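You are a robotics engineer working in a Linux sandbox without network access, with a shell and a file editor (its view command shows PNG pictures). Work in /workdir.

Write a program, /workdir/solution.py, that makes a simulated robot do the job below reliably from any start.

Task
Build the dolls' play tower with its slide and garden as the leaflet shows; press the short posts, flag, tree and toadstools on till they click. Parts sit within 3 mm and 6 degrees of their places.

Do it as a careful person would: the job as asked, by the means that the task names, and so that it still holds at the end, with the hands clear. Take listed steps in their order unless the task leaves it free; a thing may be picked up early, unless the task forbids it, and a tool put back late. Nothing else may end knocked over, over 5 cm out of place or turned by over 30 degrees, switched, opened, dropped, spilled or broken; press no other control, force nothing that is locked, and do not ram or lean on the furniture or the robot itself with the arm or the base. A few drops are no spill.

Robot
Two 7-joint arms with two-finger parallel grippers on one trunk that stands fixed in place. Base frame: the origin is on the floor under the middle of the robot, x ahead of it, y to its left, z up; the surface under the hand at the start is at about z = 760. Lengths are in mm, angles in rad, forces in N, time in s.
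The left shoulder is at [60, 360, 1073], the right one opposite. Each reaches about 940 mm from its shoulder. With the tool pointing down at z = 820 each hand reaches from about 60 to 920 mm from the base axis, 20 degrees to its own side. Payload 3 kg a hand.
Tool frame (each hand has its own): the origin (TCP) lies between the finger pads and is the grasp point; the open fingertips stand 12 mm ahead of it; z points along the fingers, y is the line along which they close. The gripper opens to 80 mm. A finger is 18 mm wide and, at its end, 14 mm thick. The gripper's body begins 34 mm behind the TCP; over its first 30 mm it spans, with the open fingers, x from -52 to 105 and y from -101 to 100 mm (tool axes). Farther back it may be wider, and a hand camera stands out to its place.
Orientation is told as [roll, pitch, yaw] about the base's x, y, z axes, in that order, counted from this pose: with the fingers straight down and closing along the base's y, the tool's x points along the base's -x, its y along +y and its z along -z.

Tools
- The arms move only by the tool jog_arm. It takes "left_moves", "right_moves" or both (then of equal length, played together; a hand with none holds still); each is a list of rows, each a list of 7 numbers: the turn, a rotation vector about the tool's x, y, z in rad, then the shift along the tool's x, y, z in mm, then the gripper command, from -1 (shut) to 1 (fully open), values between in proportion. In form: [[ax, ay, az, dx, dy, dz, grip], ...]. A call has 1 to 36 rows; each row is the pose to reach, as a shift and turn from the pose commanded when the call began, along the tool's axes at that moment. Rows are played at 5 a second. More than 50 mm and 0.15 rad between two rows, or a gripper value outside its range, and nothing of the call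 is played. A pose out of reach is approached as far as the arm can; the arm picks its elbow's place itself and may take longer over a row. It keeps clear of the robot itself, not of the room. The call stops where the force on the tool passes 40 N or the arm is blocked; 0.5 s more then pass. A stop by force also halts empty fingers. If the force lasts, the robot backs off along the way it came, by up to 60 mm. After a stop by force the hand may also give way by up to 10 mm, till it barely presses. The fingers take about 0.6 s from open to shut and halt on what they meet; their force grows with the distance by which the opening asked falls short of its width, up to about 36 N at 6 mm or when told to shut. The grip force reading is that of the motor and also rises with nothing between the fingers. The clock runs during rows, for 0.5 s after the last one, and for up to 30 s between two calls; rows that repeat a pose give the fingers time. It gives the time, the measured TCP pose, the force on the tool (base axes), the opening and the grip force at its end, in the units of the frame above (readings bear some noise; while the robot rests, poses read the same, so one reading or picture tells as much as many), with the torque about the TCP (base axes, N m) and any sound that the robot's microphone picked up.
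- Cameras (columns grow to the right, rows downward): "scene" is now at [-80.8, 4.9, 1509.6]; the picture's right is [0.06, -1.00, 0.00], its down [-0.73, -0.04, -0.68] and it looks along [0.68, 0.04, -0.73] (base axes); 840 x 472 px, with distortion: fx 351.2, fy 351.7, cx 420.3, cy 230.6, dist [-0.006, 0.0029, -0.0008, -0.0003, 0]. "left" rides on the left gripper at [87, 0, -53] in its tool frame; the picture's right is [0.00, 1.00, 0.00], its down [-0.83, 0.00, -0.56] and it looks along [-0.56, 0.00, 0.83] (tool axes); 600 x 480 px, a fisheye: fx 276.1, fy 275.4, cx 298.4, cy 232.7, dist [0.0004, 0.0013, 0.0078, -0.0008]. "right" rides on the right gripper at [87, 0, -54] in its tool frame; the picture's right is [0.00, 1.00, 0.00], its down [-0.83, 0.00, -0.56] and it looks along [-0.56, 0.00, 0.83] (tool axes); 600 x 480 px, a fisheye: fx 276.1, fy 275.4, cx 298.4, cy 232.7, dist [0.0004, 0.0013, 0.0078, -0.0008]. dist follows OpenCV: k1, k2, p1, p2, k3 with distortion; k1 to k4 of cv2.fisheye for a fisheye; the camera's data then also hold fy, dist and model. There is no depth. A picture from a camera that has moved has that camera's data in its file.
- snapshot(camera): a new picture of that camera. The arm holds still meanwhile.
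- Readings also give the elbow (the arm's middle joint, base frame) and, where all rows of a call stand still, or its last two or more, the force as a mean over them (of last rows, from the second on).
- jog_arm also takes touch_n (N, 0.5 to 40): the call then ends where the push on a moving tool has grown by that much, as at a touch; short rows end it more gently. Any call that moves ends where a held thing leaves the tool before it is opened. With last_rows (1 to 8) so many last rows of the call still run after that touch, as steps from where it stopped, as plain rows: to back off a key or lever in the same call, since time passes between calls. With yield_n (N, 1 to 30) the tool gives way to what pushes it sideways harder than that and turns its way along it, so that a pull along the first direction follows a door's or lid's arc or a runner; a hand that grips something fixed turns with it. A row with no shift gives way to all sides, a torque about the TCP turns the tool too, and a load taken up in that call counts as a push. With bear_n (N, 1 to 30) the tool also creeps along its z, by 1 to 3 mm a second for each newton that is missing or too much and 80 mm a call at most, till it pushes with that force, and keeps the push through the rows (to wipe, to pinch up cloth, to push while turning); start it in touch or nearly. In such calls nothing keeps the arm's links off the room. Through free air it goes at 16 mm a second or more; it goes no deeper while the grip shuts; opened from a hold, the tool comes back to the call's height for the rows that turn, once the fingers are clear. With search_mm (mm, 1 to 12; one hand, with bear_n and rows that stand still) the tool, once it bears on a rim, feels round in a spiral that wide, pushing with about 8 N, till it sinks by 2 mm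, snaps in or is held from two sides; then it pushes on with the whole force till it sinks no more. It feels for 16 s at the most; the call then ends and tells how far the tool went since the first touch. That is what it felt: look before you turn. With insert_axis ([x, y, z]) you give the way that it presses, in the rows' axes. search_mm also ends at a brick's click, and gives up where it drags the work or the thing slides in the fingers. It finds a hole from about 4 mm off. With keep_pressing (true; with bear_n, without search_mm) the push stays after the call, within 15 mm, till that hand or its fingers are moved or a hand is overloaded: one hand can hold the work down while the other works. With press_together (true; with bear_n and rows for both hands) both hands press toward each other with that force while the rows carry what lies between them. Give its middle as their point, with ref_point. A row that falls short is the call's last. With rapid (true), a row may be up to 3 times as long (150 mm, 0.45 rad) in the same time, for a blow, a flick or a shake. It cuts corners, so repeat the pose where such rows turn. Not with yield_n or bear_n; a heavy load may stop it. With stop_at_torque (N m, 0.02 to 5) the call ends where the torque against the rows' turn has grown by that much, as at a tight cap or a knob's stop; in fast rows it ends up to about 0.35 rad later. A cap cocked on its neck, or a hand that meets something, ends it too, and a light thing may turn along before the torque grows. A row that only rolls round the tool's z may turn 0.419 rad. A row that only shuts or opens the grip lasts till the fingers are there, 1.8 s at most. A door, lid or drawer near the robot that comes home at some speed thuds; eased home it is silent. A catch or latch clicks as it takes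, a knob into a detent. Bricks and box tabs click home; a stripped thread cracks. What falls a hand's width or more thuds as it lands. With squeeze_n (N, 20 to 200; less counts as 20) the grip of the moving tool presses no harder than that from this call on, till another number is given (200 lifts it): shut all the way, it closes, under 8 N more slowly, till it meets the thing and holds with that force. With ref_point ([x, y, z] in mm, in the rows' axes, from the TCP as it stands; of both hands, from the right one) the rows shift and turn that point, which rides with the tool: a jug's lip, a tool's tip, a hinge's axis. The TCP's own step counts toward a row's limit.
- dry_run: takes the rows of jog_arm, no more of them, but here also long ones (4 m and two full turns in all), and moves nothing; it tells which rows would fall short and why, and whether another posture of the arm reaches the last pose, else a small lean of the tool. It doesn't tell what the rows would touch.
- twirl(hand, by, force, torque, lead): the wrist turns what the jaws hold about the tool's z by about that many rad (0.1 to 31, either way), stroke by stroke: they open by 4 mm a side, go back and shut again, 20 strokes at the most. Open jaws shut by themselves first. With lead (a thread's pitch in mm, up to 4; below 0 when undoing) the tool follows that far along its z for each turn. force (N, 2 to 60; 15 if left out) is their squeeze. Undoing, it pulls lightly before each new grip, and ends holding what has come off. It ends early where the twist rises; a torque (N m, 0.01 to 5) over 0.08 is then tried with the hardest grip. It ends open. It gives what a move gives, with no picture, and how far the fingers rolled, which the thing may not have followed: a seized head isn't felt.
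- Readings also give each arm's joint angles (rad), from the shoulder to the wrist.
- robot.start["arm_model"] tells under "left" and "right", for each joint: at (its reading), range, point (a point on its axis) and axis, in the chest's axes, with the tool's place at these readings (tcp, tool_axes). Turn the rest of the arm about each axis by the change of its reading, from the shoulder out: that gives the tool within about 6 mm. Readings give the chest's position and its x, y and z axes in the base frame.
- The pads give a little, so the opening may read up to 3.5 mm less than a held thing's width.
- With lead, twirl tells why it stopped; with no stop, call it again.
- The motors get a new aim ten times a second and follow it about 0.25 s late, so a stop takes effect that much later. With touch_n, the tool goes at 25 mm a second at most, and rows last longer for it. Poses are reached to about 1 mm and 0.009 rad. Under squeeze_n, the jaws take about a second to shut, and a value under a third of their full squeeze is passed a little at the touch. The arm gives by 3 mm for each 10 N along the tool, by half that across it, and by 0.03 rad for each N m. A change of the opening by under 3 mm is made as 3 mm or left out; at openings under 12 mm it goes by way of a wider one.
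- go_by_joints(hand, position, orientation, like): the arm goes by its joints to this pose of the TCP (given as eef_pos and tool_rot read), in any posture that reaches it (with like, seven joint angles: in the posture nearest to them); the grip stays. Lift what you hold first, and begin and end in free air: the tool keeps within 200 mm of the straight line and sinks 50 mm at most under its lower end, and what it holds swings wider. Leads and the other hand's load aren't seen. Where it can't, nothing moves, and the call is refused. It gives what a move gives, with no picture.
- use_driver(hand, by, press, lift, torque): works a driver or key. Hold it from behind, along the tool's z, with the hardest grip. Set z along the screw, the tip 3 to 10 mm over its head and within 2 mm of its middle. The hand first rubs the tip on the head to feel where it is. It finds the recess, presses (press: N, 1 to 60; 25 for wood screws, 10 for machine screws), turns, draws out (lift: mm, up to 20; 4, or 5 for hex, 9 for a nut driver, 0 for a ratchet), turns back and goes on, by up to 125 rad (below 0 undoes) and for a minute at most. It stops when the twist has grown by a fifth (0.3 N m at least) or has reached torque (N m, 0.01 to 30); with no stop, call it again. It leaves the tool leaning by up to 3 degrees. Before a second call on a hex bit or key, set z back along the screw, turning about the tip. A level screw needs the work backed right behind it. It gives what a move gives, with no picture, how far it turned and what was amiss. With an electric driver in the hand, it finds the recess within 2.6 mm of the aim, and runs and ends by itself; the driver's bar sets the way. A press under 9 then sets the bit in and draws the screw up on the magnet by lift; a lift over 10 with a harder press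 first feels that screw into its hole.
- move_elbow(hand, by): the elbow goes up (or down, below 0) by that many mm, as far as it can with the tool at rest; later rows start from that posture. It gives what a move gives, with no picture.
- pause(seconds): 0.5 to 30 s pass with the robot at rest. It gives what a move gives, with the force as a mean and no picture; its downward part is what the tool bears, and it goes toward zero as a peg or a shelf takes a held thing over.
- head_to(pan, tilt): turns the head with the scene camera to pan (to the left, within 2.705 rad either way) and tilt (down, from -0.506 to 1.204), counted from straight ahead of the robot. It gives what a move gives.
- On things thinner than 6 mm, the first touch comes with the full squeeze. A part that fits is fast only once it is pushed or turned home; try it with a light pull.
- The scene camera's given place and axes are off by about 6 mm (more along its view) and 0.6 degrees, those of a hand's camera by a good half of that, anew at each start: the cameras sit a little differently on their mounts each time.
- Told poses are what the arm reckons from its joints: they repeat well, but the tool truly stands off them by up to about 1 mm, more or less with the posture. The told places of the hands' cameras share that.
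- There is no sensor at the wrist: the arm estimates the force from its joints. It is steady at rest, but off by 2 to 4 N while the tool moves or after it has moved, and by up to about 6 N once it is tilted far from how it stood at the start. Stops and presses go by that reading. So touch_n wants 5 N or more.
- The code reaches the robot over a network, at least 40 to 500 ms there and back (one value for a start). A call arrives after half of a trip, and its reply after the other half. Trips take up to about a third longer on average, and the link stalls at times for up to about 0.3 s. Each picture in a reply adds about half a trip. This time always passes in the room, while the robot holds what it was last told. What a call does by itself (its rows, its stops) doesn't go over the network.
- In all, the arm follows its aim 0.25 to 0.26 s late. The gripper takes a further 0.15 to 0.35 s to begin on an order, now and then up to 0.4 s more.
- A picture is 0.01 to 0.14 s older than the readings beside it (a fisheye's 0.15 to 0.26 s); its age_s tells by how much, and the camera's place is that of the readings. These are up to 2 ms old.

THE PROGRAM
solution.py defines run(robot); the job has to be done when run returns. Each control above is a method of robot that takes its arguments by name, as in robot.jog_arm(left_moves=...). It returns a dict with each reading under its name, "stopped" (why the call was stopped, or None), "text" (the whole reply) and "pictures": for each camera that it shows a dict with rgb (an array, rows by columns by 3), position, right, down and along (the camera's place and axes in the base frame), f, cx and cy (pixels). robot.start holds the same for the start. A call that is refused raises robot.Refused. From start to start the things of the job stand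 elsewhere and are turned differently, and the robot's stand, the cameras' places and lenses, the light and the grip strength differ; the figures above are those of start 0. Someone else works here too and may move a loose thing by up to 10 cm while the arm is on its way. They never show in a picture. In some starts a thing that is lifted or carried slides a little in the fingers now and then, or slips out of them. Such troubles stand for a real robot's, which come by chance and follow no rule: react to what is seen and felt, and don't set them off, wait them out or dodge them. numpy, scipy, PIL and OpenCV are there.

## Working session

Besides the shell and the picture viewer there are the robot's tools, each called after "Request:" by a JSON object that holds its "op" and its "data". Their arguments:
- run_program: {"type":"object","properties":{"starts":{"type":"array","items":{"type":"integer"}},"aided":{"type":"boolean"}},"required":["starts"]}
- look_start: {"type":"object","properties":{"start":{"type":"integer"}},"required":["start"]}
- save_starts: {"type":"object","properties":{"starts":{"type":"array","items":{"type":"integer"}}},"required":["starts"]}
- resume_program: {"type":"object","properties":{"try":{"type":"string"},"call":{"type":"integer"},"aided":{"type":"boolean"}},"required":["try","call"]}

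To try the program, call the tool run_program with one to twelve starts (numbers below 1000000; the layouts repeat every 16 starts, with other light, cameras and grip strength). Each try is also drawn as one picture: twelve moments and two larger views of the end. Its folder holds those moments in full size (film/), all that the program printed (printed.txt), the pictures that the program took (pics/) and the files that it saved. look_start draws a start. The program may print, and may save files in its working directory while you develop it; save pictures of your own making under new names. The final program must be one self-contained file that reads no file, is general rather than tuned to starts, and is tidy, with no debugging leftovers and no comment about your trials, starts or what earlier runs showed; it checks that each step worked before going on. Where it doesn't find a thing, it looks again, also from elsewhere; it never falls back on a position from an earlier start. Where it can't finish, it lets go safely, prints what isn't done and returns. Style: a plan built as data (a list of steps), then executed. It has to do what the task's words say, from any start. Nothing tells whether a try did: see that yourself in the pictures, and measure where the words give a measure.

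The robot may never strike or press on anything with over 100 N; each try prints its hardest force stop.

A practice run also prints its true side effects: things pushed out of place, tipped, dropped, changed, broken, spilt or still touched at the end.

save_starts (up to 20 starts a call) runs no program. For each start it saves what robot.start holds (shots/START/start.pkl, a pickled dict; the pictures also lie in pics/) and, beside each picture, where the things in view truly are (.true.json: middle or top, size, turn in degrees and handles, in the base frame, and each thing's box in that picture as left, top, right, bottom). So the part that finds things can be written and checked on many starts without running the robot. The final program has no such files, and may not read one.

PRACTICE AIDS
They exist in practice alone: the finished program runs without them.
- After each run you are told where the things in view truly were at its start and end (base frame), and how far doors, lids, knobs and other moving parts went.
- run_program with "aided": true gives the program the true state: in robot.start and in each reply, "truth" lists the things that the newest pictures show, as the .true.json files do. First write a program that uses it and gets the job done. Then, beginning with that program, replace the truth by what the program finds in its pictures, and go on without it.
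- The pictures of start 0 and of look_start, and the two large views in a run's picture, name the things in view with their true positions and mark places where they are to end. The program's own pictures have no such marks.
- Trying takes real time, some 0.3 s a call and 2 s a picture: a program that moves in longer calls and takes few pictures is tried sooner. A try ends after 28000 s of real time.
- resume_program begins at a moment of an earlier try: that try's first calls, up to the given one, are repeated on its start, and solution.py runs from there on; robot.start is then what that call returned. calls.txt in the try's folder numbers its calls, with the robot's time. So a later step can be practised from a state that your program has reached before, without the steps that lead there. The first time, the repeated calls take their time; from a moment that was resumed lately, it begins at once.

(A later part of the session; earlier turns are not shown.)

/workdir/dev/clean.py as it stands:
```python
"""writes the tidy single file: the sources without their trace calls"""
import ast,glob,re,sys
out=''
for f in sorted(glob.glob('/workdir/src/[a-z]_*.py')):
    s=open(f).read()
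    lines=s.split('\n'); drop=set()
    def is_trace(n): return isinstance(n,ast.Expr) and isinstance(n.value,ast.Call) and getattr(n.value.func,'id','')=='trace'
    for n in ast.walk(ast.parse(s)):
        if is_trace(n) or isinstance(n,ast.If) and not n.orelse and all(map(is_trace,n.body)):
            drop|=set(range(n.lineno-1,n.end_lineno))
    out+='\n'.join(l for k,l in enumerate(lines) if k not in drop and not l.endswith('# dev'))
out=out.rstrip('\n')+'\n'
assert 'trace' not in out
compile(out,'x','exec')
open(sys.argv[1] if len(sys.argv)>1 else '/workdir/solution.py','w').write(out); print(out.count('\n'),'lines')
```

```bash
cd /workdir && echo '{}' > dev/cfg.json && python dev/clean.py && python dev/unused.py; cat src/a_geometry.py | sed -n 1,40p; sed -n 60,430p src/e_table.py
```

```text
2605 lines
139
import math
from collections.abc import Callable
from contextlib import suppress
from copy import copy
from dataclasses import dataclass, field, replace
from functools import cache, cached_property, lru_cache
from itertools import combinations, compress, islice, product

import cv2
import numpy as np
from scipy import ndimage
from scipy.spatial import ConvexHull, cKDTree
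from scipy.spatial.transform import Rotation

# ---------------------------------------------------------------------------
# Poses (4 x 4 matrices, mm)
# ---------------------------------------------------------------------------

UP = np.array([0.0, 0.0, 1.0])
DEG = math.pi / 180
FINGERS_DOWN = np.diag([-1.0, 1.0, -1.0, 1.0])


def shift(x=0.0, y=0.0, z=0.0):
    pose = np.eye(4)
    pose[:3, 3] = x, y, z
    return pose


def turn(x=0.0, y=0.0, z=0.0):
    """The pose that turns by a rotation vector."""
    pose = np.eye(4)
    pose[:3, :3] = cv2.Rodrigues(np.array([x, y, z], float))[0]
    return pose


def turning(direction, onto):
    """The pose that turns one direction onto another by the shortest way."""
    return turn(*Rotation.align_vectors([onto], [direction])[0].as_rotvec())

        return min((pose @ alike for alike in kind.turns), key=lambda option: angle_between(option, like))
    between = inverse(pose) @ like
    return pose @ turn(z=math.atan2(between[1, 0] - between[0, 1], between[0, 0] + between[1, 1]))


def rivals(kind, scored, most):
    """The best of the (score, pose) guesses that are turned unlike each other."""
    scored, chosen = sorted(scored, key=lambda guess: -guess[0]), []
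    for score, pose in scored:
        if len(chosen) == most or chosen and score < 0.6 * scored[0][0]:
            break
        if all(offset_between(kind, pose, rival)[1] > 0.45 for rival in chosen):
            chosen.append(pose)
    return chosen


class Table:
    def __init__(self):
        self.height = 760.0
        self.plate = None
        self.trays, self.parts = [], []
        self.clutter = np.zeros((0, 3), np.float32)
        self.bare_spots, self.holders = [], []

    @property
    def things(self):
        return self.parts + [self.plate] * (self.plate is not None)

    @property
    def roofed(self):
        """Whether the roof is on, which shades the railings and keeps the hands from them."""
        return any(part.step and part.kind is ROOF for part in self.parts)

    def missing(self, kind):
        return dict(KIT)[kind] - sum(part.kind is kind for part in self.parts)

    def level(self, pose):
        """The pose that lies flat on the table where the given one does."""
        return shift(*pose[:2, 3], self.height) @ turn(z=heading(pose))

    def floor(self, points):
        """The height of the table, tray or plate under the points."""
        heights = np.full(points.shape[:-1], self.height)
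        for tray in self.trays:
            heights[tray.covers(points)] = self.height + TRAY_FLOOR
        if self.plate:
            heights[self.plate.covers(points)] = self.height + PLATE_TOP
        return heights

    def settled(self, kind, pose):
        """The pose in which a kind comes to rest when it is let go at this one."""
        middle = apply(pose, kind.solid.middle)
        return shift(*middle[:2], self.floor(middle[None])[0]) @ kind.toppled(pose)

    def beyond_work(self, points):
        """How far the points lie beside or behind the trays and the plate, where other people's things stand."""
        bases = self.trays + [self.plate] * (self.plate is not None)
        if not bases:
            return np.full(points.shape[:-1], 200.0)
        gaps = np.min([base.outside(points) for base in bases], axis=0)
        front = min(apply(base.pose, base.kind.solid.corners)[:, 0].min() for base in bases)
        return np.minimum(gaps, points[..., 0] - front)

    def map_clutter(self, views):
        """Keeps the points near the work that stand on the table and through which no view shows a bare surface."""
        grid = level_grid(8.0)[:, :, None] + np.outer(self.height + np.arange(16, 270, 8.0), UP)
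        beyond = self.beyond_work(grid[:, :, 0])
        nearby = (beyond > 8) & (beyond < 140)
        points = grid[nearby]
        hidden, bare = np.zeros(points.shape[:2]), np.zeros(points.shape[:2], bool)
        for view in views:
            pixels = view.pixels(apply(inverse(view.pose), points))
            shown = sample(view.open_part, pixels) > 0.9
            clear = sample(cv2.blur(view.likely("bare"), (7, 7)), pixels) > 0.85
            bare |= shown & clear
            hidden += shown & ~clear
        filled = np.zeros(grid.shape[:3], bool)
        filled[nearby] = ~bare & (hidden >= 3)
        lumps = ndimage.label(ndimage.binary_dilation(filled), np.ones((3, 3, 3)))[0]
        self.clutter = grid[filled & np.isin(lumps, lumps[:, :, :3])].astype(np.float32)

    def map_bare_spots(self, views):
        """Keeps places in front of the work where the table is bare all round."""
        grid = level_grid(8.0) + UP * self.height
        votes, voters = 0, 0.5
        for view in views:
            pixels = view.pixels(apply(inverse(view.pose), grid))
            shown = sample(view.open_part, pixels) > 0.9
            votes, voters = votes + shown * sample(view.likely("white"), pixels), voters + shown
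        bare = ndimage.binary_erosion(votes / voters > 0.6, np.ones((17, 17)), border_value=1)
        spots = grid[::7, ::7][bare[::7, ::7]]
        self.bare_spots = spots[(self.beyond_work(spots) < 0) & (np.abs(spots[:, 1]) < 330)]

    def obstacles(self, without=(), ahead=()):
        """Points all over the things that the hand and its load must keep clear of, once the steps ahead are done."""
        clouds = [apply(thing.pose, thing.kind.solid.surface) for thing in self.parts if thing not in without]
        clouds += [apply(self.seat(step), step.kind.solid.surface) for step in ahead]
        if self.plate:
            clouds.append(apply(self.plate.pose, PLATE.solid.surface[PLATE.solid.surface[:, 2] > PLATE_TOP + 1]))
        clouds += [apply(tray.pose, TRAY_RIM.surface) for tray in self.trays]
        clouds += [apply(pose, kind.holder.surface) for kind, pose in self.holders]
        return np.vstack(clouds + [[0, 0, 0]]).astype(np.float32)

    def blockers(self, view, kind, pose, without=None):
        """The hand and the things that may hide a part of the kind at this pose, in the camera's frame."""
        to_camera = inverse(view.pose)
        target = apply(to_camera @ pose, kind.solid.middle)
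        found = [(view.hand, to_camera @ view.tool)] + [(kind.screen, to_camera @ pose)] * (kind.screen is not None)
        for thing in self.parts:
            middle, radius = apply(to_camera, thing.middle), thing.kind.solid.radius
            along = np.clip(middle @ unit(target), 0, np.linalg.norm(target))
            if thing is not without and np.linalg.norm(middle - along * unit(target)) < radius + kind.solid.radius:
                found.append((thing.kind.solid, to_camera @ thing.pose))
        return found

    def sights(self, views, kind, pose, without=None):
        """What there is to fit of a kind at about this pose; the posts that are fast in the plate count as a part of it."""
        looks = [(shape, colour, without) for shape, colour in kind.looks]
        if kind is PLATE:
            looks.append((PLATE_HOLES, "dark", None))
            looks += [(part.step.shape, part.kind.colour, part) for part in self.parts if part.step and part.kind is SHORT_POST]
        return [(view, shape, colour, self.blockers(view, kind, pose, itself)) for view in views for shape, colour, itself in looks]

    def fitted(self, views, kind, pose, sigmas=LYING, reaches=(6, 3, 2), without=None):
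        """The pose near the given one that the views show, and how well they do."""
        sights = self.sights(views, kind, pose, without)
        to_cameras = [inverse(sight[0].pose) for sight in sights]

        def poses_at(values):
            moved = varied(kind, pose, values)
            return [to_camera @ moved for to_camera in to_cameras]

        result = fit(sights, poses_at, sigmas, reaches)
        return varied(kind, pose, result.values), result

    def overlaps(self, kind, pose, without=None, leeway=0.03):
        """Whether a kind at this pose would be in the same place as a known thing."""
        points = apply(pose, kind.solid.surface[::5])
        middle = apply(pose, kind.solid.middle)
        for thing in self.trays if kind is TRAY else self.parts:
            apart = np.linalg.norm(thing.middle - middle)
            if thing is without or thing.lost or apart > thing.kind.solid.radius + kind.solid.radius:
                continue
            within = (thing.kind.solid.gap(apply(inverse(thing.pose), points)) < -1).mean()
            if apart < 10 or within > (0.03 if thing.kind.colour == kind.colour else leeway):
                return True
        return False

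    def search(self, views, kind, allowed=None, rest=None, without=None):
        """Yields the poses at which the views show the kind at rest, best guess first; allowed picks the places to try."""
        if kind in (TRAY, PLATE):
            found, reaches = flat_guesses(views, kind, self.height), (16, 10, 5, 3, 2)
        else:
            found, reaches = guesses(views, kind, shift(z=kind.raised) if rest is None else rest, self.floor, allowed), (8, 5, 3, 2)
        found.sort(key=lambda guess: -guess[0])
        for _ in range(10):
            if not found or found[0][0] < 0.15:
                return
            place = apply(found[0][1], kind.solid.middle)
            here = [np.linalg.norm(apply(pose, kind.solid.middle) - place) < 0.6 * kind.solid.radius for _, pose in found]
            fits = [self.fitted(views, kind, pose, reaches=reaches, without=without)
                    for pose in rivals(kind, list(compress(found, here)), 4)]
            found = [guess for guess, near in zip(found, here) if not near]
            pose, result = max(fits, key=lambda pair: pair[1].score)
            shows = result.faint and result.filled > 0.62 if kind in (TRAY, PLATE) else result.good and result.filled > 0.7
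            if shows and result.matched > 25 and not self.overlaps(kind, pose, without):
                yield pose, result

    def find_plate(self, views):
        self.plate = next((Thing(PLATE, pose) for pose, _ in self.search(views, PLATE)), None)
        return self.plate is not None

    def find_trays(self, views):
        self.trays = []
        for pose, _ in islice(self.search(views, TRAY), TRAY_COUNT):
            self.trays.append(Thing(TRAY, pose))
        return len(self.trays) == TRAY_COUNT

    def free_depths(self, view, thing):
        """How far off a lost thing would show in each direction of a view: up to other parts, but not before like ones."""
        depths = np.full(view.coarse_rays.shape[:2], 2000, np.float32)
        for part in self.parts:
            if not part.lost:
                reached = view.depths(part.kind.solid, part.pose)
                depths = np.minimum(depths, np.where(np.isfinite(reached) & (part.kind.colour == thing.kind.colour), 0, reached))
        return view.enlarged(cv2.erode(depths, np.ones((2, 2))))

    def clues(self, views, thing, place):
        """Lists the spots round a place where the views show the colour of a lost part, the likeliest first."""
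        radius = thing.kind.looks[0][0].radius
        step = float(np.clip(radius / 8, 4, 8))
        cells = level_grid(step)
        allowed = around(place, 240)(cells) & (self.beyond_work(cells) < 110)
        if not allowed.any():
            return []
        cells, allowed = (array[np.ix_(allowed.any(1), allowed.any(0))] for array in (cells, allowed))
        grid = cells[:, :, None] + np.outer(self.height + np.arange(4, 240, step), UP)
        points, votes, voters = grid[allowed], 0, 0
        for view in views:
            local = apply(inverse(view.pose), points)
            pixels = view.pixels(local)
            shown = sample(view.open_part, pixels) * (np.linalg.norm(local, axis=-1) < sample(self.free_depths(view, thing), pixels))
            votes, voters = votes + shown * sample(cv2.dilate(view.likely(thing.kind.colour), None), pixels), voters + shown
        filled = np.zeros(grid.shape[:3], np.float32)
        filled[allowed] = (votes > 1.5) * (votes > 0.7 * voters) * votes * (points[..., 2] > self.floor(points) + 1)
        density = ndimage.gaussian_filter(filled, radius / 3 / step) - ndimage.gaussian_filter(filled, radius / step)
        density /= 1 + np.linalg.norm((grid - thing.middle)[..., :2], axis=-1) / 300
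        spots, evidence, weights = [], grid[filled > 0], filled[filled > 0]
        while len(spots) < 3 and density.max() > 0.01:
            spot = grid[np.unravel_index(density.argmax(), density.shape)]
            density[np.linalg.norm(grid - spot, axis=-1) < radius + 15] = 0
            for _ in range(3):
                spot = np.average(evidence, axis=0, weights=weights * (np.linalg.norm(evidence - spot, axis=1) < 1.2 * radius) + 1e-9)
            if all(np.linalg.norm(spot - other) > 15 for other in spots):
                spots.append(spot)
        return spots

    def locate(self, views, thing, spot):
        """Seeks a lost part at a spot, however it may be turned. Tells whether it was found."""
        kind, found, masked = thing.kind, [], [copy(view) for view in views]
        for view in masked:
            view.open_part = view.open_part * (self.free_depths(view, thing) > np.linalg.norm(spot - view.pose[:3, 3]))
        for pose in rivals(kind, guesses_at(masked, kind, spot), 10):
            for reaches in ((12, 8, 5), (5, 3, 2)):
                pose, result = self.fitted(views, kind, pose, ANYHOW, reaches, thing)
            found.append((result.score, pose, result))
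            rest, middle = kind.toppled(pose), apply(pose, kind.solid.middle)
            floor, base = self.floor(middle[None])[0], middle[2] - apply(rest, kind.solid.middle)[2]
            pose, result = self.fitted(views, kind, shift(*middle[:2], floor if base < floor + 4 else base) @ rest, without=thing)
            found.append((result.score * (1.3 if lean(pose) < 0.05 else 1.2), pose, result))
        trace("locate", kind.name, spot.round(), *[f"| {s:.0f} {p[:3, 3].round()} {lean(p) / DEG:.0f} {r.share:.2f} {r.filled:.2f}" for s, p, r in sorted(found, key=lambda o: -o[0])[:3]])
        _, pose, result = max(found, key=lambda option: option[0])
        return result.good and self.accept(thing, pose, result)

    def supported(self, thing, pose):
        """Whether the thing at this pose would rest on something."""
        points = apply(pose, thing.kind.solid.surface)
        return (points[:, 2].min() > self.height - 4 and ((points[:, 2] - self.floor(points)).min() < 10
                or cKDTree(self.obstacles([thing])).query(points)[0].min() < 6))

    def accept(self, thing, pose, result):
        """Takes the pose for a lost thing if enough of it shows and it could lie so. Tells whether that is the case."""
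        crowded = thing is not self.plate and self.overlaps(thing.kind, pose, thing, 0.2 if result.sure else 0.03)
        if result.matched < 60 or crowded or not self.supported(thing, pose):
            return False
        self.update(thing, pose, 3.0)
        return True

    def update(self, thing, pose, doubt):
        thing.doubt, thing.lost, thing.searches = doubt, False, 0
        if thing.kind.two_faced and pose[2, 2] < 0:
            pose = pose @ shift(z=thing.kind.solid.high[2]) @ turn(x=math.pi)
        if thing is self.plate:
            self.move_plate(pose)
        else:
            thing.pose = aligned(thing.kind, pose, thing.pose)

    def follow(self, view, thing):
        """Brings a thing's pose up to date from a view. Tells whether it is not where it was."""
        kind, sight = thing.kind, view.pose[:3, 3] - thing.middle
        doubt = 2 + sight @ sight / (60 * max(sight[2], 1))
        if doubt > 14:
            return False
        pose, result = self.fitted([view], kind, thing.pose, reaches=(10, 5, 3, 2), without=thing)
        if result.sought < (250 if thing is self.plate else 50):
            return False
        if not result.sure and result.filled < 0.75:
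            rest = shift(*-thing.pose[:2, 3], -self.floor(thing.middle[None])[0]) @ thing.pose
            for other, better in islice(self.search([view], kind, around(thing.middle, 130), rest, thing), 1):
                if better.sure and better.share > result.share + 0.15 and thing.miss(view):
                    trace("elsewhere", kind.name, (other - thing.pose)[:3, 3], round(result.share, 2), round(result.filled, 2), round(better.share, 2))
                    if result.filled < 0.45 and not kind.pale:
                        self.update(thing, other, doubt)
                        thing.lost = True
                    return True
        if not result.good:
            trace("unsure", kind.name, round(result.share, 2), round(result.filled, 2), round(result.sought), round(doubt))
            return result.filled < 0.45 and result.sought > 80 and doubt < 10 and thing.miss(view)
        gap, angle = offset_between(kind, thing.pose, pose)
        moved = gap > doubt + thing.doubt or (angle > 0.2 and result.sure)
        if moved:
            trace("moved", kind.name, (pose - thing.pose)[:3, 3], round(angle, 2), round(result.share, 2), round(doubt))
        if moved or doubt < 1.2 * thing.doubt:
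            self.update(thing, pose, doubt)
        return moved

    def review(self, view, things):
        """Follows those of the things that are loose, and raises Changed if one of them has been moved."""
        moved = [thing.kind.name for thing in things if not (thing.step or thing.lost) and self.follow(view, thing)]
        if moved:
            raise Changed(f"not where it was: {', '.join(moved)}")

    def seat(self, step):
        return self.plate.pose @ step.seat

    def sits(self, part, step):
        """Whether the part is in the step's seat. One that has clicked there is taken to be home."""
        seat = self.seat(step)
        x, y, z = part.middle - apply(seat, part.kind.solid.middle)
        gap, angle = offset_between(part.kind, part.pose, seat)
        near = gap < 12 if part.clicked else math.hypot(x, y) < 3.5 and -6 < z < 2.5 and angle < 0.1
        return part.kind is step.kind and not part.lost and near

    def perched(self, views, part, seat, pose):
        """The measured pose of a part, unless it is a railing under one end of which too much of the deck shows."""
        gaps = []
        for view in views if part.kind is RAILING and not self.roofed else []:
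            facing = unit(apply(inverse(seat), view.pose[:3, 3]))[1]
            points = apply(inverse(view.pose) @ seat, RAILING_ENDS * [1, np.sign(facing), 1])
            upper, pixels = points[RAILING_ENDS[..., 2] > 9], view.pixels(points)
            clear = unhidden(unit(upper), np.linalg.norm(upper, axis=1), self.blockers(view, RAILING, seat, part))
            if abs(facing) > 0.25 and clear.all() and view.shows(pixels).all():
                gaps.append(sample(view.likely(DECK.colour), pixels).mean(1) * np.ptp(RAILING_ENDS[..., 2]))
        trace("gaps", *gaps) if gaps else None  # dev
        gaps = np.mean(gaps or [(0, 0)], axis=0)
        return seat @ RAILING_PERCHES[gaps.argmax()] if np.ptp(gaps) > 3 or gaps.max() > 6.5 else pose

    def blocks(self, part, step):
        """Whether a part lies where the step's part has to come down."""
        points = apply(inverse(self.seat(step)) @ part.pose, part.kind.solid.surface)
        return any(step.kind.solid.gap(points - UP * height).min() < 2 for height in (0, step.travel, 2 * step.travel))

    def depth(self, part):
        """How deep the part stands in one of its seats."""
        offsets = [(step, (part.pose - self.seat(step))[:3, 3]) for step in PLAN if step.kind is part.kind]
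        return max([step.travel - z for step, (x, y, z) in offsets if math.hypot(x, y) < 6 and z > -6] + [0.0])

    def free_spots(self, part):
        """Lists (cost, place) on the bare table where the part could be put, best first."""
        others = np.array([other.middle[:2] for other in self.parts if other is not part])
        found = [((max(170 - np.linalg.norm(others - spot[:2], axis=1).min(), 0) / 30) ** 2
                  + (np.linalg.norm(spot - self.plate.middle) / 300) ** 2, spot) for spot in self.bare_spots]
        return sorted(found, key=lambda pair: pair[0])

    def stands(self, part):
        """Lists (cost, pose, depth) where the part could be set aside upright, on the table or in a holder."""
        kind = part.kind
        if kind.stands:
            yaws = np.arange(0, 2 * math.pi / kind.folds, math.pi / 2) if kind.folds else [0]
            return [(cost, shift(*spot) @ turn(z=yaw), 0.0) for cost, spot in self.free_spots(part) for yaw in yaws][:20]
        return [(4.0, pose, HOLDER_DEPTH) for held, pose in self.holders
                if held is kind and all(other is part or distance(other.pose, pose) > 20 for other in self.parts)]

    def measure_tray(self, views, tray):
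        """Brings a tray's pose up to date, with its holders."""
        pose, result = self.fitted(views, TRAY, self.level(tray.pose), reaches=(16, 8, 5, 3))
        trace("tray", result.values.round(2), round(result.share, 2), round(result.matched))
        if result.share > 0.3:
            moved = self.level(pose) @ inverse(tray.pose)
            self.holders = [(kind, moved @ at if tray.covers(at[:3, 3]) else at) for kind, at in self.holders]
            tray.pose = self.level(pose)

    def move_plate(self, pose):
        """Takes a new pose of the plate, with what is built on it."""
        pose = self.level(pose)
        for part in self.parts:
            if part.step:
                part.pose = pose @ inverse(self.plate.pose) @ part.pose
        self.plate.pose = pose


def around(place, radius):
    return lambda points: np.linalg.norm(points[..., :2] - place[:2], axis=-1) < radius
```

```bash
cd /workdir && sed -n 235,310p src/f_planner.py; cat src/g_survey.py
```

```text
                local = in_frame(tool, points)
                across = local[(np.abs(local[:, 0]) < 9) & (np.abs(local[:, 2] - 2.5) < 9.5)]
                for opening in (30.0, 55.0, FULL_OPENING):
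                    between = across[np.abs(across[:, 1]) < opening / 2]
                    if (len(between) > 15 and (np.ptp(between[:, :2], axis=0) > (10, 3)).all()
                            and box_gaps(swept_boxes(opening), local).min() > 2.5):
                        middle = between.mean(0)
                        cost = (np.ptp(between[:, 1]) / 8 + abs(middle[0]) / 2 + abs(middle[1]) / 6 + max(middle[2] - 4, 0) / 2
                                + np.linalg.norm(apply(tool, middle) - centre) / 15 + 3 * taper(between))
                        options.append((cost, tool, opening))
                        break
        best, bound = None, 40.0
        for (cost, tool, opening), arm in product(sorted(options, key=lambda option: option[0]), arms):
            strain = self.strain(arm, tool, opening, LIFT, bound - cost) if cost < bound else math.inf
            if strain < math.inf and all(self.room(arm, tool, shut)[0] > 0 for shut in range(0, int(opening), 20)):
                held = inverse(part.pose) @ tool
                best, bound = Reach(arm, Grip(None, held, held, opening, cost), part.pose, tool, strain), cost + strain
        return best

    @cached_property
    def tree(self):
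        return cKDTree(np.vstack([self.points, self.table.clutter]))

    def least_room(self, arm, poses, opening, load):
        """The least room along the poses for the hand and for its load, given as points in the tool's frame."""
        least = math.inf
        for pose in poses:
            least = min(least, *self.room(arm, pose, opening))
            if load is not None:
                points = apply(pose, load)
                least = min(least, self.tree.query(points, distance_upper_bound=30)[0].min() - 2,
                            (points[:, 2] - self.table.floor(points)).min())
        return least

    def way_up(self, arm, pose, height, opening, load=None):
        """Waypoints from a pose up to a height, plumb or back along the fingers."""
        rise = max(height - pose[2, 3], 0)
        ways = []
        for direction in (UP, -pose[:3, 2])[::1 if load is not None else -1]:
            poses = [shift(*direction * part / direction[2]) @ pose for part in np.linspace(0, rise, int(rise / 12) + 2)]
            way = [within for within in poses if arm.reaches(within)][-1:] + [arm.drawn_in(poses[-1])] * (not arm.reaches(poses[-1]))
            room = self.least_room(arm, arm.through([pose] + way, 12)[1:], opening, load) - 50 * (not arm.reaches(way[-1]))
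            ways.append((room, way))
            if room > 3:
                break
        return max(ways, key=lambda pair: pair[0])[1]

    def way_out(self, arm, pose, rise, opening, load=None):
        """Waypoints from a pose up by rise or more, to where there is room all round."""
        for height in pose[2, 3] + rise + np.arange(0, 76, 15):
            way = self.way_up(arm, pose, height, opening, load)
            if self.least_room(arm, way[-1:], opening, load) > 10:
                break
        return way

    def route(self, arm, goal, opening, load=None):
        """Waypoints up from where the hand is, across and down to the goal."""
        lowest = max(arm.pose[2, 3], goal[2, 3])
        for height in np.arange(lowest, max(lowest + 1, self.table.height + 480), 20):
            up, down = (self.way_up(arm, end, height, opening, load) for end in (arm.pose, goal))
            corners = [up[-1], arm.drawn_in(up[-1]), arm.drawn_in(down[-1]), down[-1]]
            across = arm.through(corners, 25)
            overhangs = [self.overhang(pose, opening) for pose in across]
            if (max(overhangs) < max(overhangs[0], overhangs[-1], 25) + 10 and all(map(arm.reaches, across[1:]))
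                    and all(self.least_room(arm, [pose], opening, load) > 16 for pose in across)):
                return up + corners[1:3] + down[::-1] + [goal]
        raise Trouble("there is no free way for the hand")


# ---------------------------------------------------------------------------
# Moving about and looking
# ---------------------------------------------------------------------------

# Views round a place: the spin and tilt of the hand (degrees) and the camera's distance.
CALIBRATION_VIEWS = [(0, 0, 260), (75, 25, 215), (0, -18, 290), (-85, 5, 250), (-170, 32, 200), (-170, 0, 250)]
SEARCH_VIEWS = [(75, 0, 210), (0, 5, 210), (-85, 0, 210), (-170, 10, 210)]
# Where the hands look out from, ahead and to their own side: at first, and if that was not enough.
LOOKOUTS, MORE_LOOKOUTS = [(540, 330), (620, 110)], [(760, 330), (420, 200)]
# Where a hand looks at a tray from: ahead of its middle, to the hand's own side and above the table.
TRAY_VIEWS = [(-100, -30, 220), (-30, 110, 290), (120, 90, 290), (90, -40, 220)]
# With more parts missing than this, the survey is made afresh.
FEW_PARTS = 3
# The pictures tell the table's height no better than this; within it, the told height holds.
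HEIGHT_DOUBT = 3.5
# How far the tool may truly stand from its told pose.
POSTURE_SLACK = (0.6, 0.6, 0.6, 0.0015, 0.0015, 0.0015)


class Surveyor:
    """Moves the hands freely and keeps the table's state up to date."""

    def __init__(self, robot):
        self.arms = [Arm(robot, "left"), Arm(robot, "right")]
        self.table = Table()
        self.hold = None

    def upright(self, arm, x, y, height):
        """The pose with the fingers down at a height above the table, as nearly as the arm reaches."""
        return arm.drawn_in(arm.posed(np.array([x, y, self.table.height + height]), -UP, 0.0))

    def cross(self, arm, goal):
        hold = self.hold
        arm.raise_elbow()
        if hold and hold.arm is arm:
            arm.move(Planner(self.table, hold.part).route(arm, goal, hold.width, hold.load), 30)
        else:
            arm.move(Planner(self.table).route(arm, goal, arm.opening), 38)
        arm.raise_elbow()

    def travel(self, arm, goal):
        """Takes a hand, with what it holds, to a pose in free air, and first unwinds the arm high up if it needs that."""
        if arm.wound:
            neutral = self.upright(arm, NEUTRAL_HAND[0], arm.side * NEUTRAL_HAND[1], 380)
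            with suppress(Trouble):
                self.cross(arm, neutral)
            with suppress(Trouble):
                if arm.pose[2, 3] > neutral[2, 3] - 80:
                    arm.unwind(neutral)
        self.cross(arm, goal)

    def look(self, arm):
        view = arm.look()
        if self.hold:
            self.hold.part.pose = self.hold.pose
        return view

    def glance(self, arm, pose):
        """A view from a pose, or from as near to it as the hand gets."""
        planner = Planner(self.table)
        for _ in range(12):
            if min(planner.room(arm, pose, FULL_OPENING)) > 20 + 40 * bool(self.hold):
                break
            pose = arm.drawn_in(shift(z=20) @ pose)
        with suppress(Trouble):
            self.travel(arm, pose)
        return self.look(arm)

    def look_round(self, arm, place, outlooks):
        self.call_up(arm)
        return [self.glance(arm, arm.outlook(place, away, spin * DEG, tilt * DEG)) for spin, tilt, away in outlooks]

    def park(self, arm):
        rest = self.upright(arm, PARKED_HAND[0], arm.side * PARKED_HAND[1], 340)
        if distance(arm.pose, rest) > 20:
            self.travel(arm, rest)

    def call_up(self, arm):
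        """Gets the other hand out of the way."""
        for other in self.arms:
            if other is not arm:
                self.park(other)

    def nearest_arm(self, place):
        return self.hold.arm if self.hold else min(self.arms, key=lambda arm: np.linalg.norm(arm.shoulder - place))

    def look_out(self, lookouts):
        views = []
        for x, y in lookouts:
            for arm in sorted(self.arms, key=lambda arm: -abs(arm.pose[1, 3])):
                if abs(y) < 250:
                    self.call_up(arm)
                views.append(self.glance(arm, self.upright(arm, x, arm.side * y, 330)))
        return views

    def find_base(self, find, views):
        """Lets a function find the plate or the trays in the views, adding more views if it does not."""
        if not find(views):
            views += self.look_out(MORE_LOOKOUTS)
            find(views)

    def calibrate(self, arm, views):
        """Finds how the camera really sits on the hand, from the finger pads and the plate in these views."""
        table = self.table
        for leeway, reaches in ((3.0, (20, 12, 6, 3)), (0.02, (4, 3, 2))):
            plate, mount = table.level(table.plate.pose), arm.mount
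            sights = table.sights(views, PLATE, plate)
            pads = [(view, pad, "dark", []) for view in views for pad in OPEN_PADS]

            def poses_at(values):
                camera, moved = arm.camera @ mount @ nudge(values[:6]), varied(PLATE, plate, values[6:12])
                slack = dict(zip(views, values[12:].reshape(-1, 6)))
                seen = {view: inverse(view.tool @ nudge(slack[view]) @ camera) @ moved for view in views}
                return [seen[sight[0]] for sight in sights] + [inverse(camera)] * len(pads)

            sigmas = (3, 3, 4, 0.007, 0.007, 0.007) + (8, 8, leeway, 0.001, 0.001, 0.05) + POSTURE_SLACK * len(views)
            result = fit(sights + pads, poses_at, sigmas, reaches)
            if result.share < 0.65:
                raise Trouble("the views of the plate do not agree")
            arm.mount = mount @ nudge(result.values[:6])
            table.plate.pose = varied(PLATE, plate, result.values[6:12])
            if abs(result.values[8]) > HEIGHT_DOUBT:
                table.height = table.plate.pose[2, 3]
        trace(arm.name, arm.mount[:3, 3], rotation_vector(arm.mount) / DEG, round(result.share, 2), table.plate.pose[:3, 3])

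    def view_tray(self, tray):
        (x, y, _), arm = tray.middle, self.nearest_arm(tray.middle)
        self.call_up(arm)
        views = [self.glance(arm, self.upright(arm, x + ahead, y + arm.side * outward, height))
                 for ahead, outward, height in TRAY_VIEWS]
        self.table.measure_tray(views, tray)
        return views

    def take_stock(self, tray_views):
        """Adds the parts of the kit that show best on the trays, clear of the rims."""
        table = self.table
        for kind, _ in KIT:
            found = [(result.score, pose) for tray, views in tray_views.items()
                     for pose, result in table.search(views, kind, tray.covers) if tray.outside(pose[:3, 3]) < -10]
            for _, pose in sorted(found, key=lambda option: -option[0]):
                if table.missing(kind) and not table.overlaps(kind, pose):
                    table.parts.append(Thing(kind, pose))

    def survey(self):
        """Finds the plate, the trays, the parts and what stands round them."""
        table, views = self.table, self.look_out(LOOKOUTS)
        self.find_base(table.find_plate, views)
        if not table.plate:
            raise Trouble("the plate is not to be seen")
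        for arm in self.arms:
            views += self.look_round(arm, table.plate.middle, CALIBRATION_VIEWS)
            self.calibrate(arm, views[-len(CALIBRATION_VIEWS):])
        self.find_base(table.find_trays, views)
        tray_views = {tray: self.view_tray(tray) for tray in sorted(table.trays, key=lambda tray: tray.middle[1])}
        self.take_stock(tray_views)
        views = sum(tray_views.values(), views)
        table.map_clutter(views)
        table.map_bare_spots(views)
        table.holders = [(part.kind, part.pose) for part in table.parts if part.kind.holder]

    def prepare(self):
        """Surveys the table, afresh if the views do not agree or much is missing. The rest counts as lost."""
        for attempts_left in (2, 1, 0):
            self.table = table = Table()
            try:
                self.survey()
                if sum(table.missing(kind) for kind, _ in KIT) <= FEW_PARTS:
                    break
            except Trouble as trouble:
                if not attempts_left:
                    raise
                print(f"survey: {trouble}")
        for kind, _ in KIT:
            table.parts += [Thing(kind, shift(*table.plate.middle[:2], 0), lost=True) for _ in range(table.missing(kind))]

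    def search_at(self, place):
        views = self.look_round(self.nearest_arm(place), place, SEARCH_VIEWS)
        for view in views:
            view.narrow_white = True
        for tray in self.table.trays:
            if tray.outside(place) < 40:
                self.table.measure_tray(views, tray)
        return views

    def seek(self, thing, place, tried):
        """Looks for a lost thing round a place, and more closely where there is a sign of it. Gives the views if it is found."""
        table = self.table
        views = self.search_at(place)
        pose, result = table.fitted(views, thing.kind, thing.pose, without=thing)
        if result.sure and table.accept(thing, pose, result):
            trace("still there", thing.kind.name)
            return views
        if thing is table.plate:
            return any(table.accept(thing, *found) for found in table.search(views, PLATE)) and views
        if not thing.kind.pale:
            for pose, result in table.search(views, thing.kind, around(place, 200), without=thing):
                if result.sure and result.share > 0.75 and table.accept(thing, pose, result):
                    trace("upright", thing.kind.name, pose[:3, 3], round(result.share, 2))
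                    return views
        for spot in table.clues(views, thing, place):
            if all(np.linalg.norm(spot - other) > 15 for other in tried):
                tried.append(spot)
                close = views if np.linalg.norm((spot - place)[:2]) < 45 else self.search_at(spot)
                if table.locate(close, thing, spot):
                    return close
        return None

    def find(self, thing):
        """Looks for a lost thing round its last place, then wherever the hands go, and last for a faint sign where it was."""
        table, tried = self.table, []
        sides = [table.plate.middle + offset for offset in ([-220, 170, 0], [-220, -170, 0], [130, 0, 0])]
        places = [base.middle for base in table.trays + [table.plate]] + sides
        places.sort(key=lambda place: np.linalg.norm(place - thing.middle))
        ways_to_rest = [(PARKED_HAND[0] + 40, arm.side * (PARKED_HAND[1] - 70), 0) for arm in self.arms]
        thing.searches += 1
        for x, y, _ in [thing.middle] + places + ways_to_rest:
            views = self.seek(thing, np.array([x, y, table.height + 20]), tried)
            if views:
                with suppress(Changed):
                    table.review(views[1], self.others(thing))
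                return
        views = self.search_at(np.array([*thing.middle[:2], table.height + 20]))
        pose, result = table.fitted(views, thing.kind, thing.pose, without=thing)
        trace("faint", thing.kind.name, round(result.share, 2), round(result.filled, 2), round(result.matched))
        if result.faint:
            table.accept(thing, pose, result)

    def others(self, *without):
        """The things on the table, but for these and what is held."""
        return [thing for thing in self.table.things if thing not in without and not (self.hold and thing is self.hold.part)]
```

```bash
cd /workdir && cp solution.py old/clean_059.py && cp -r src old/src_059 && grep -n "trace\|# dev\|open(\|pickle\|json" solution.py; md5sum solution.py
```

```text
2bd5b2765010c307992719e6776be438  solution.py
```

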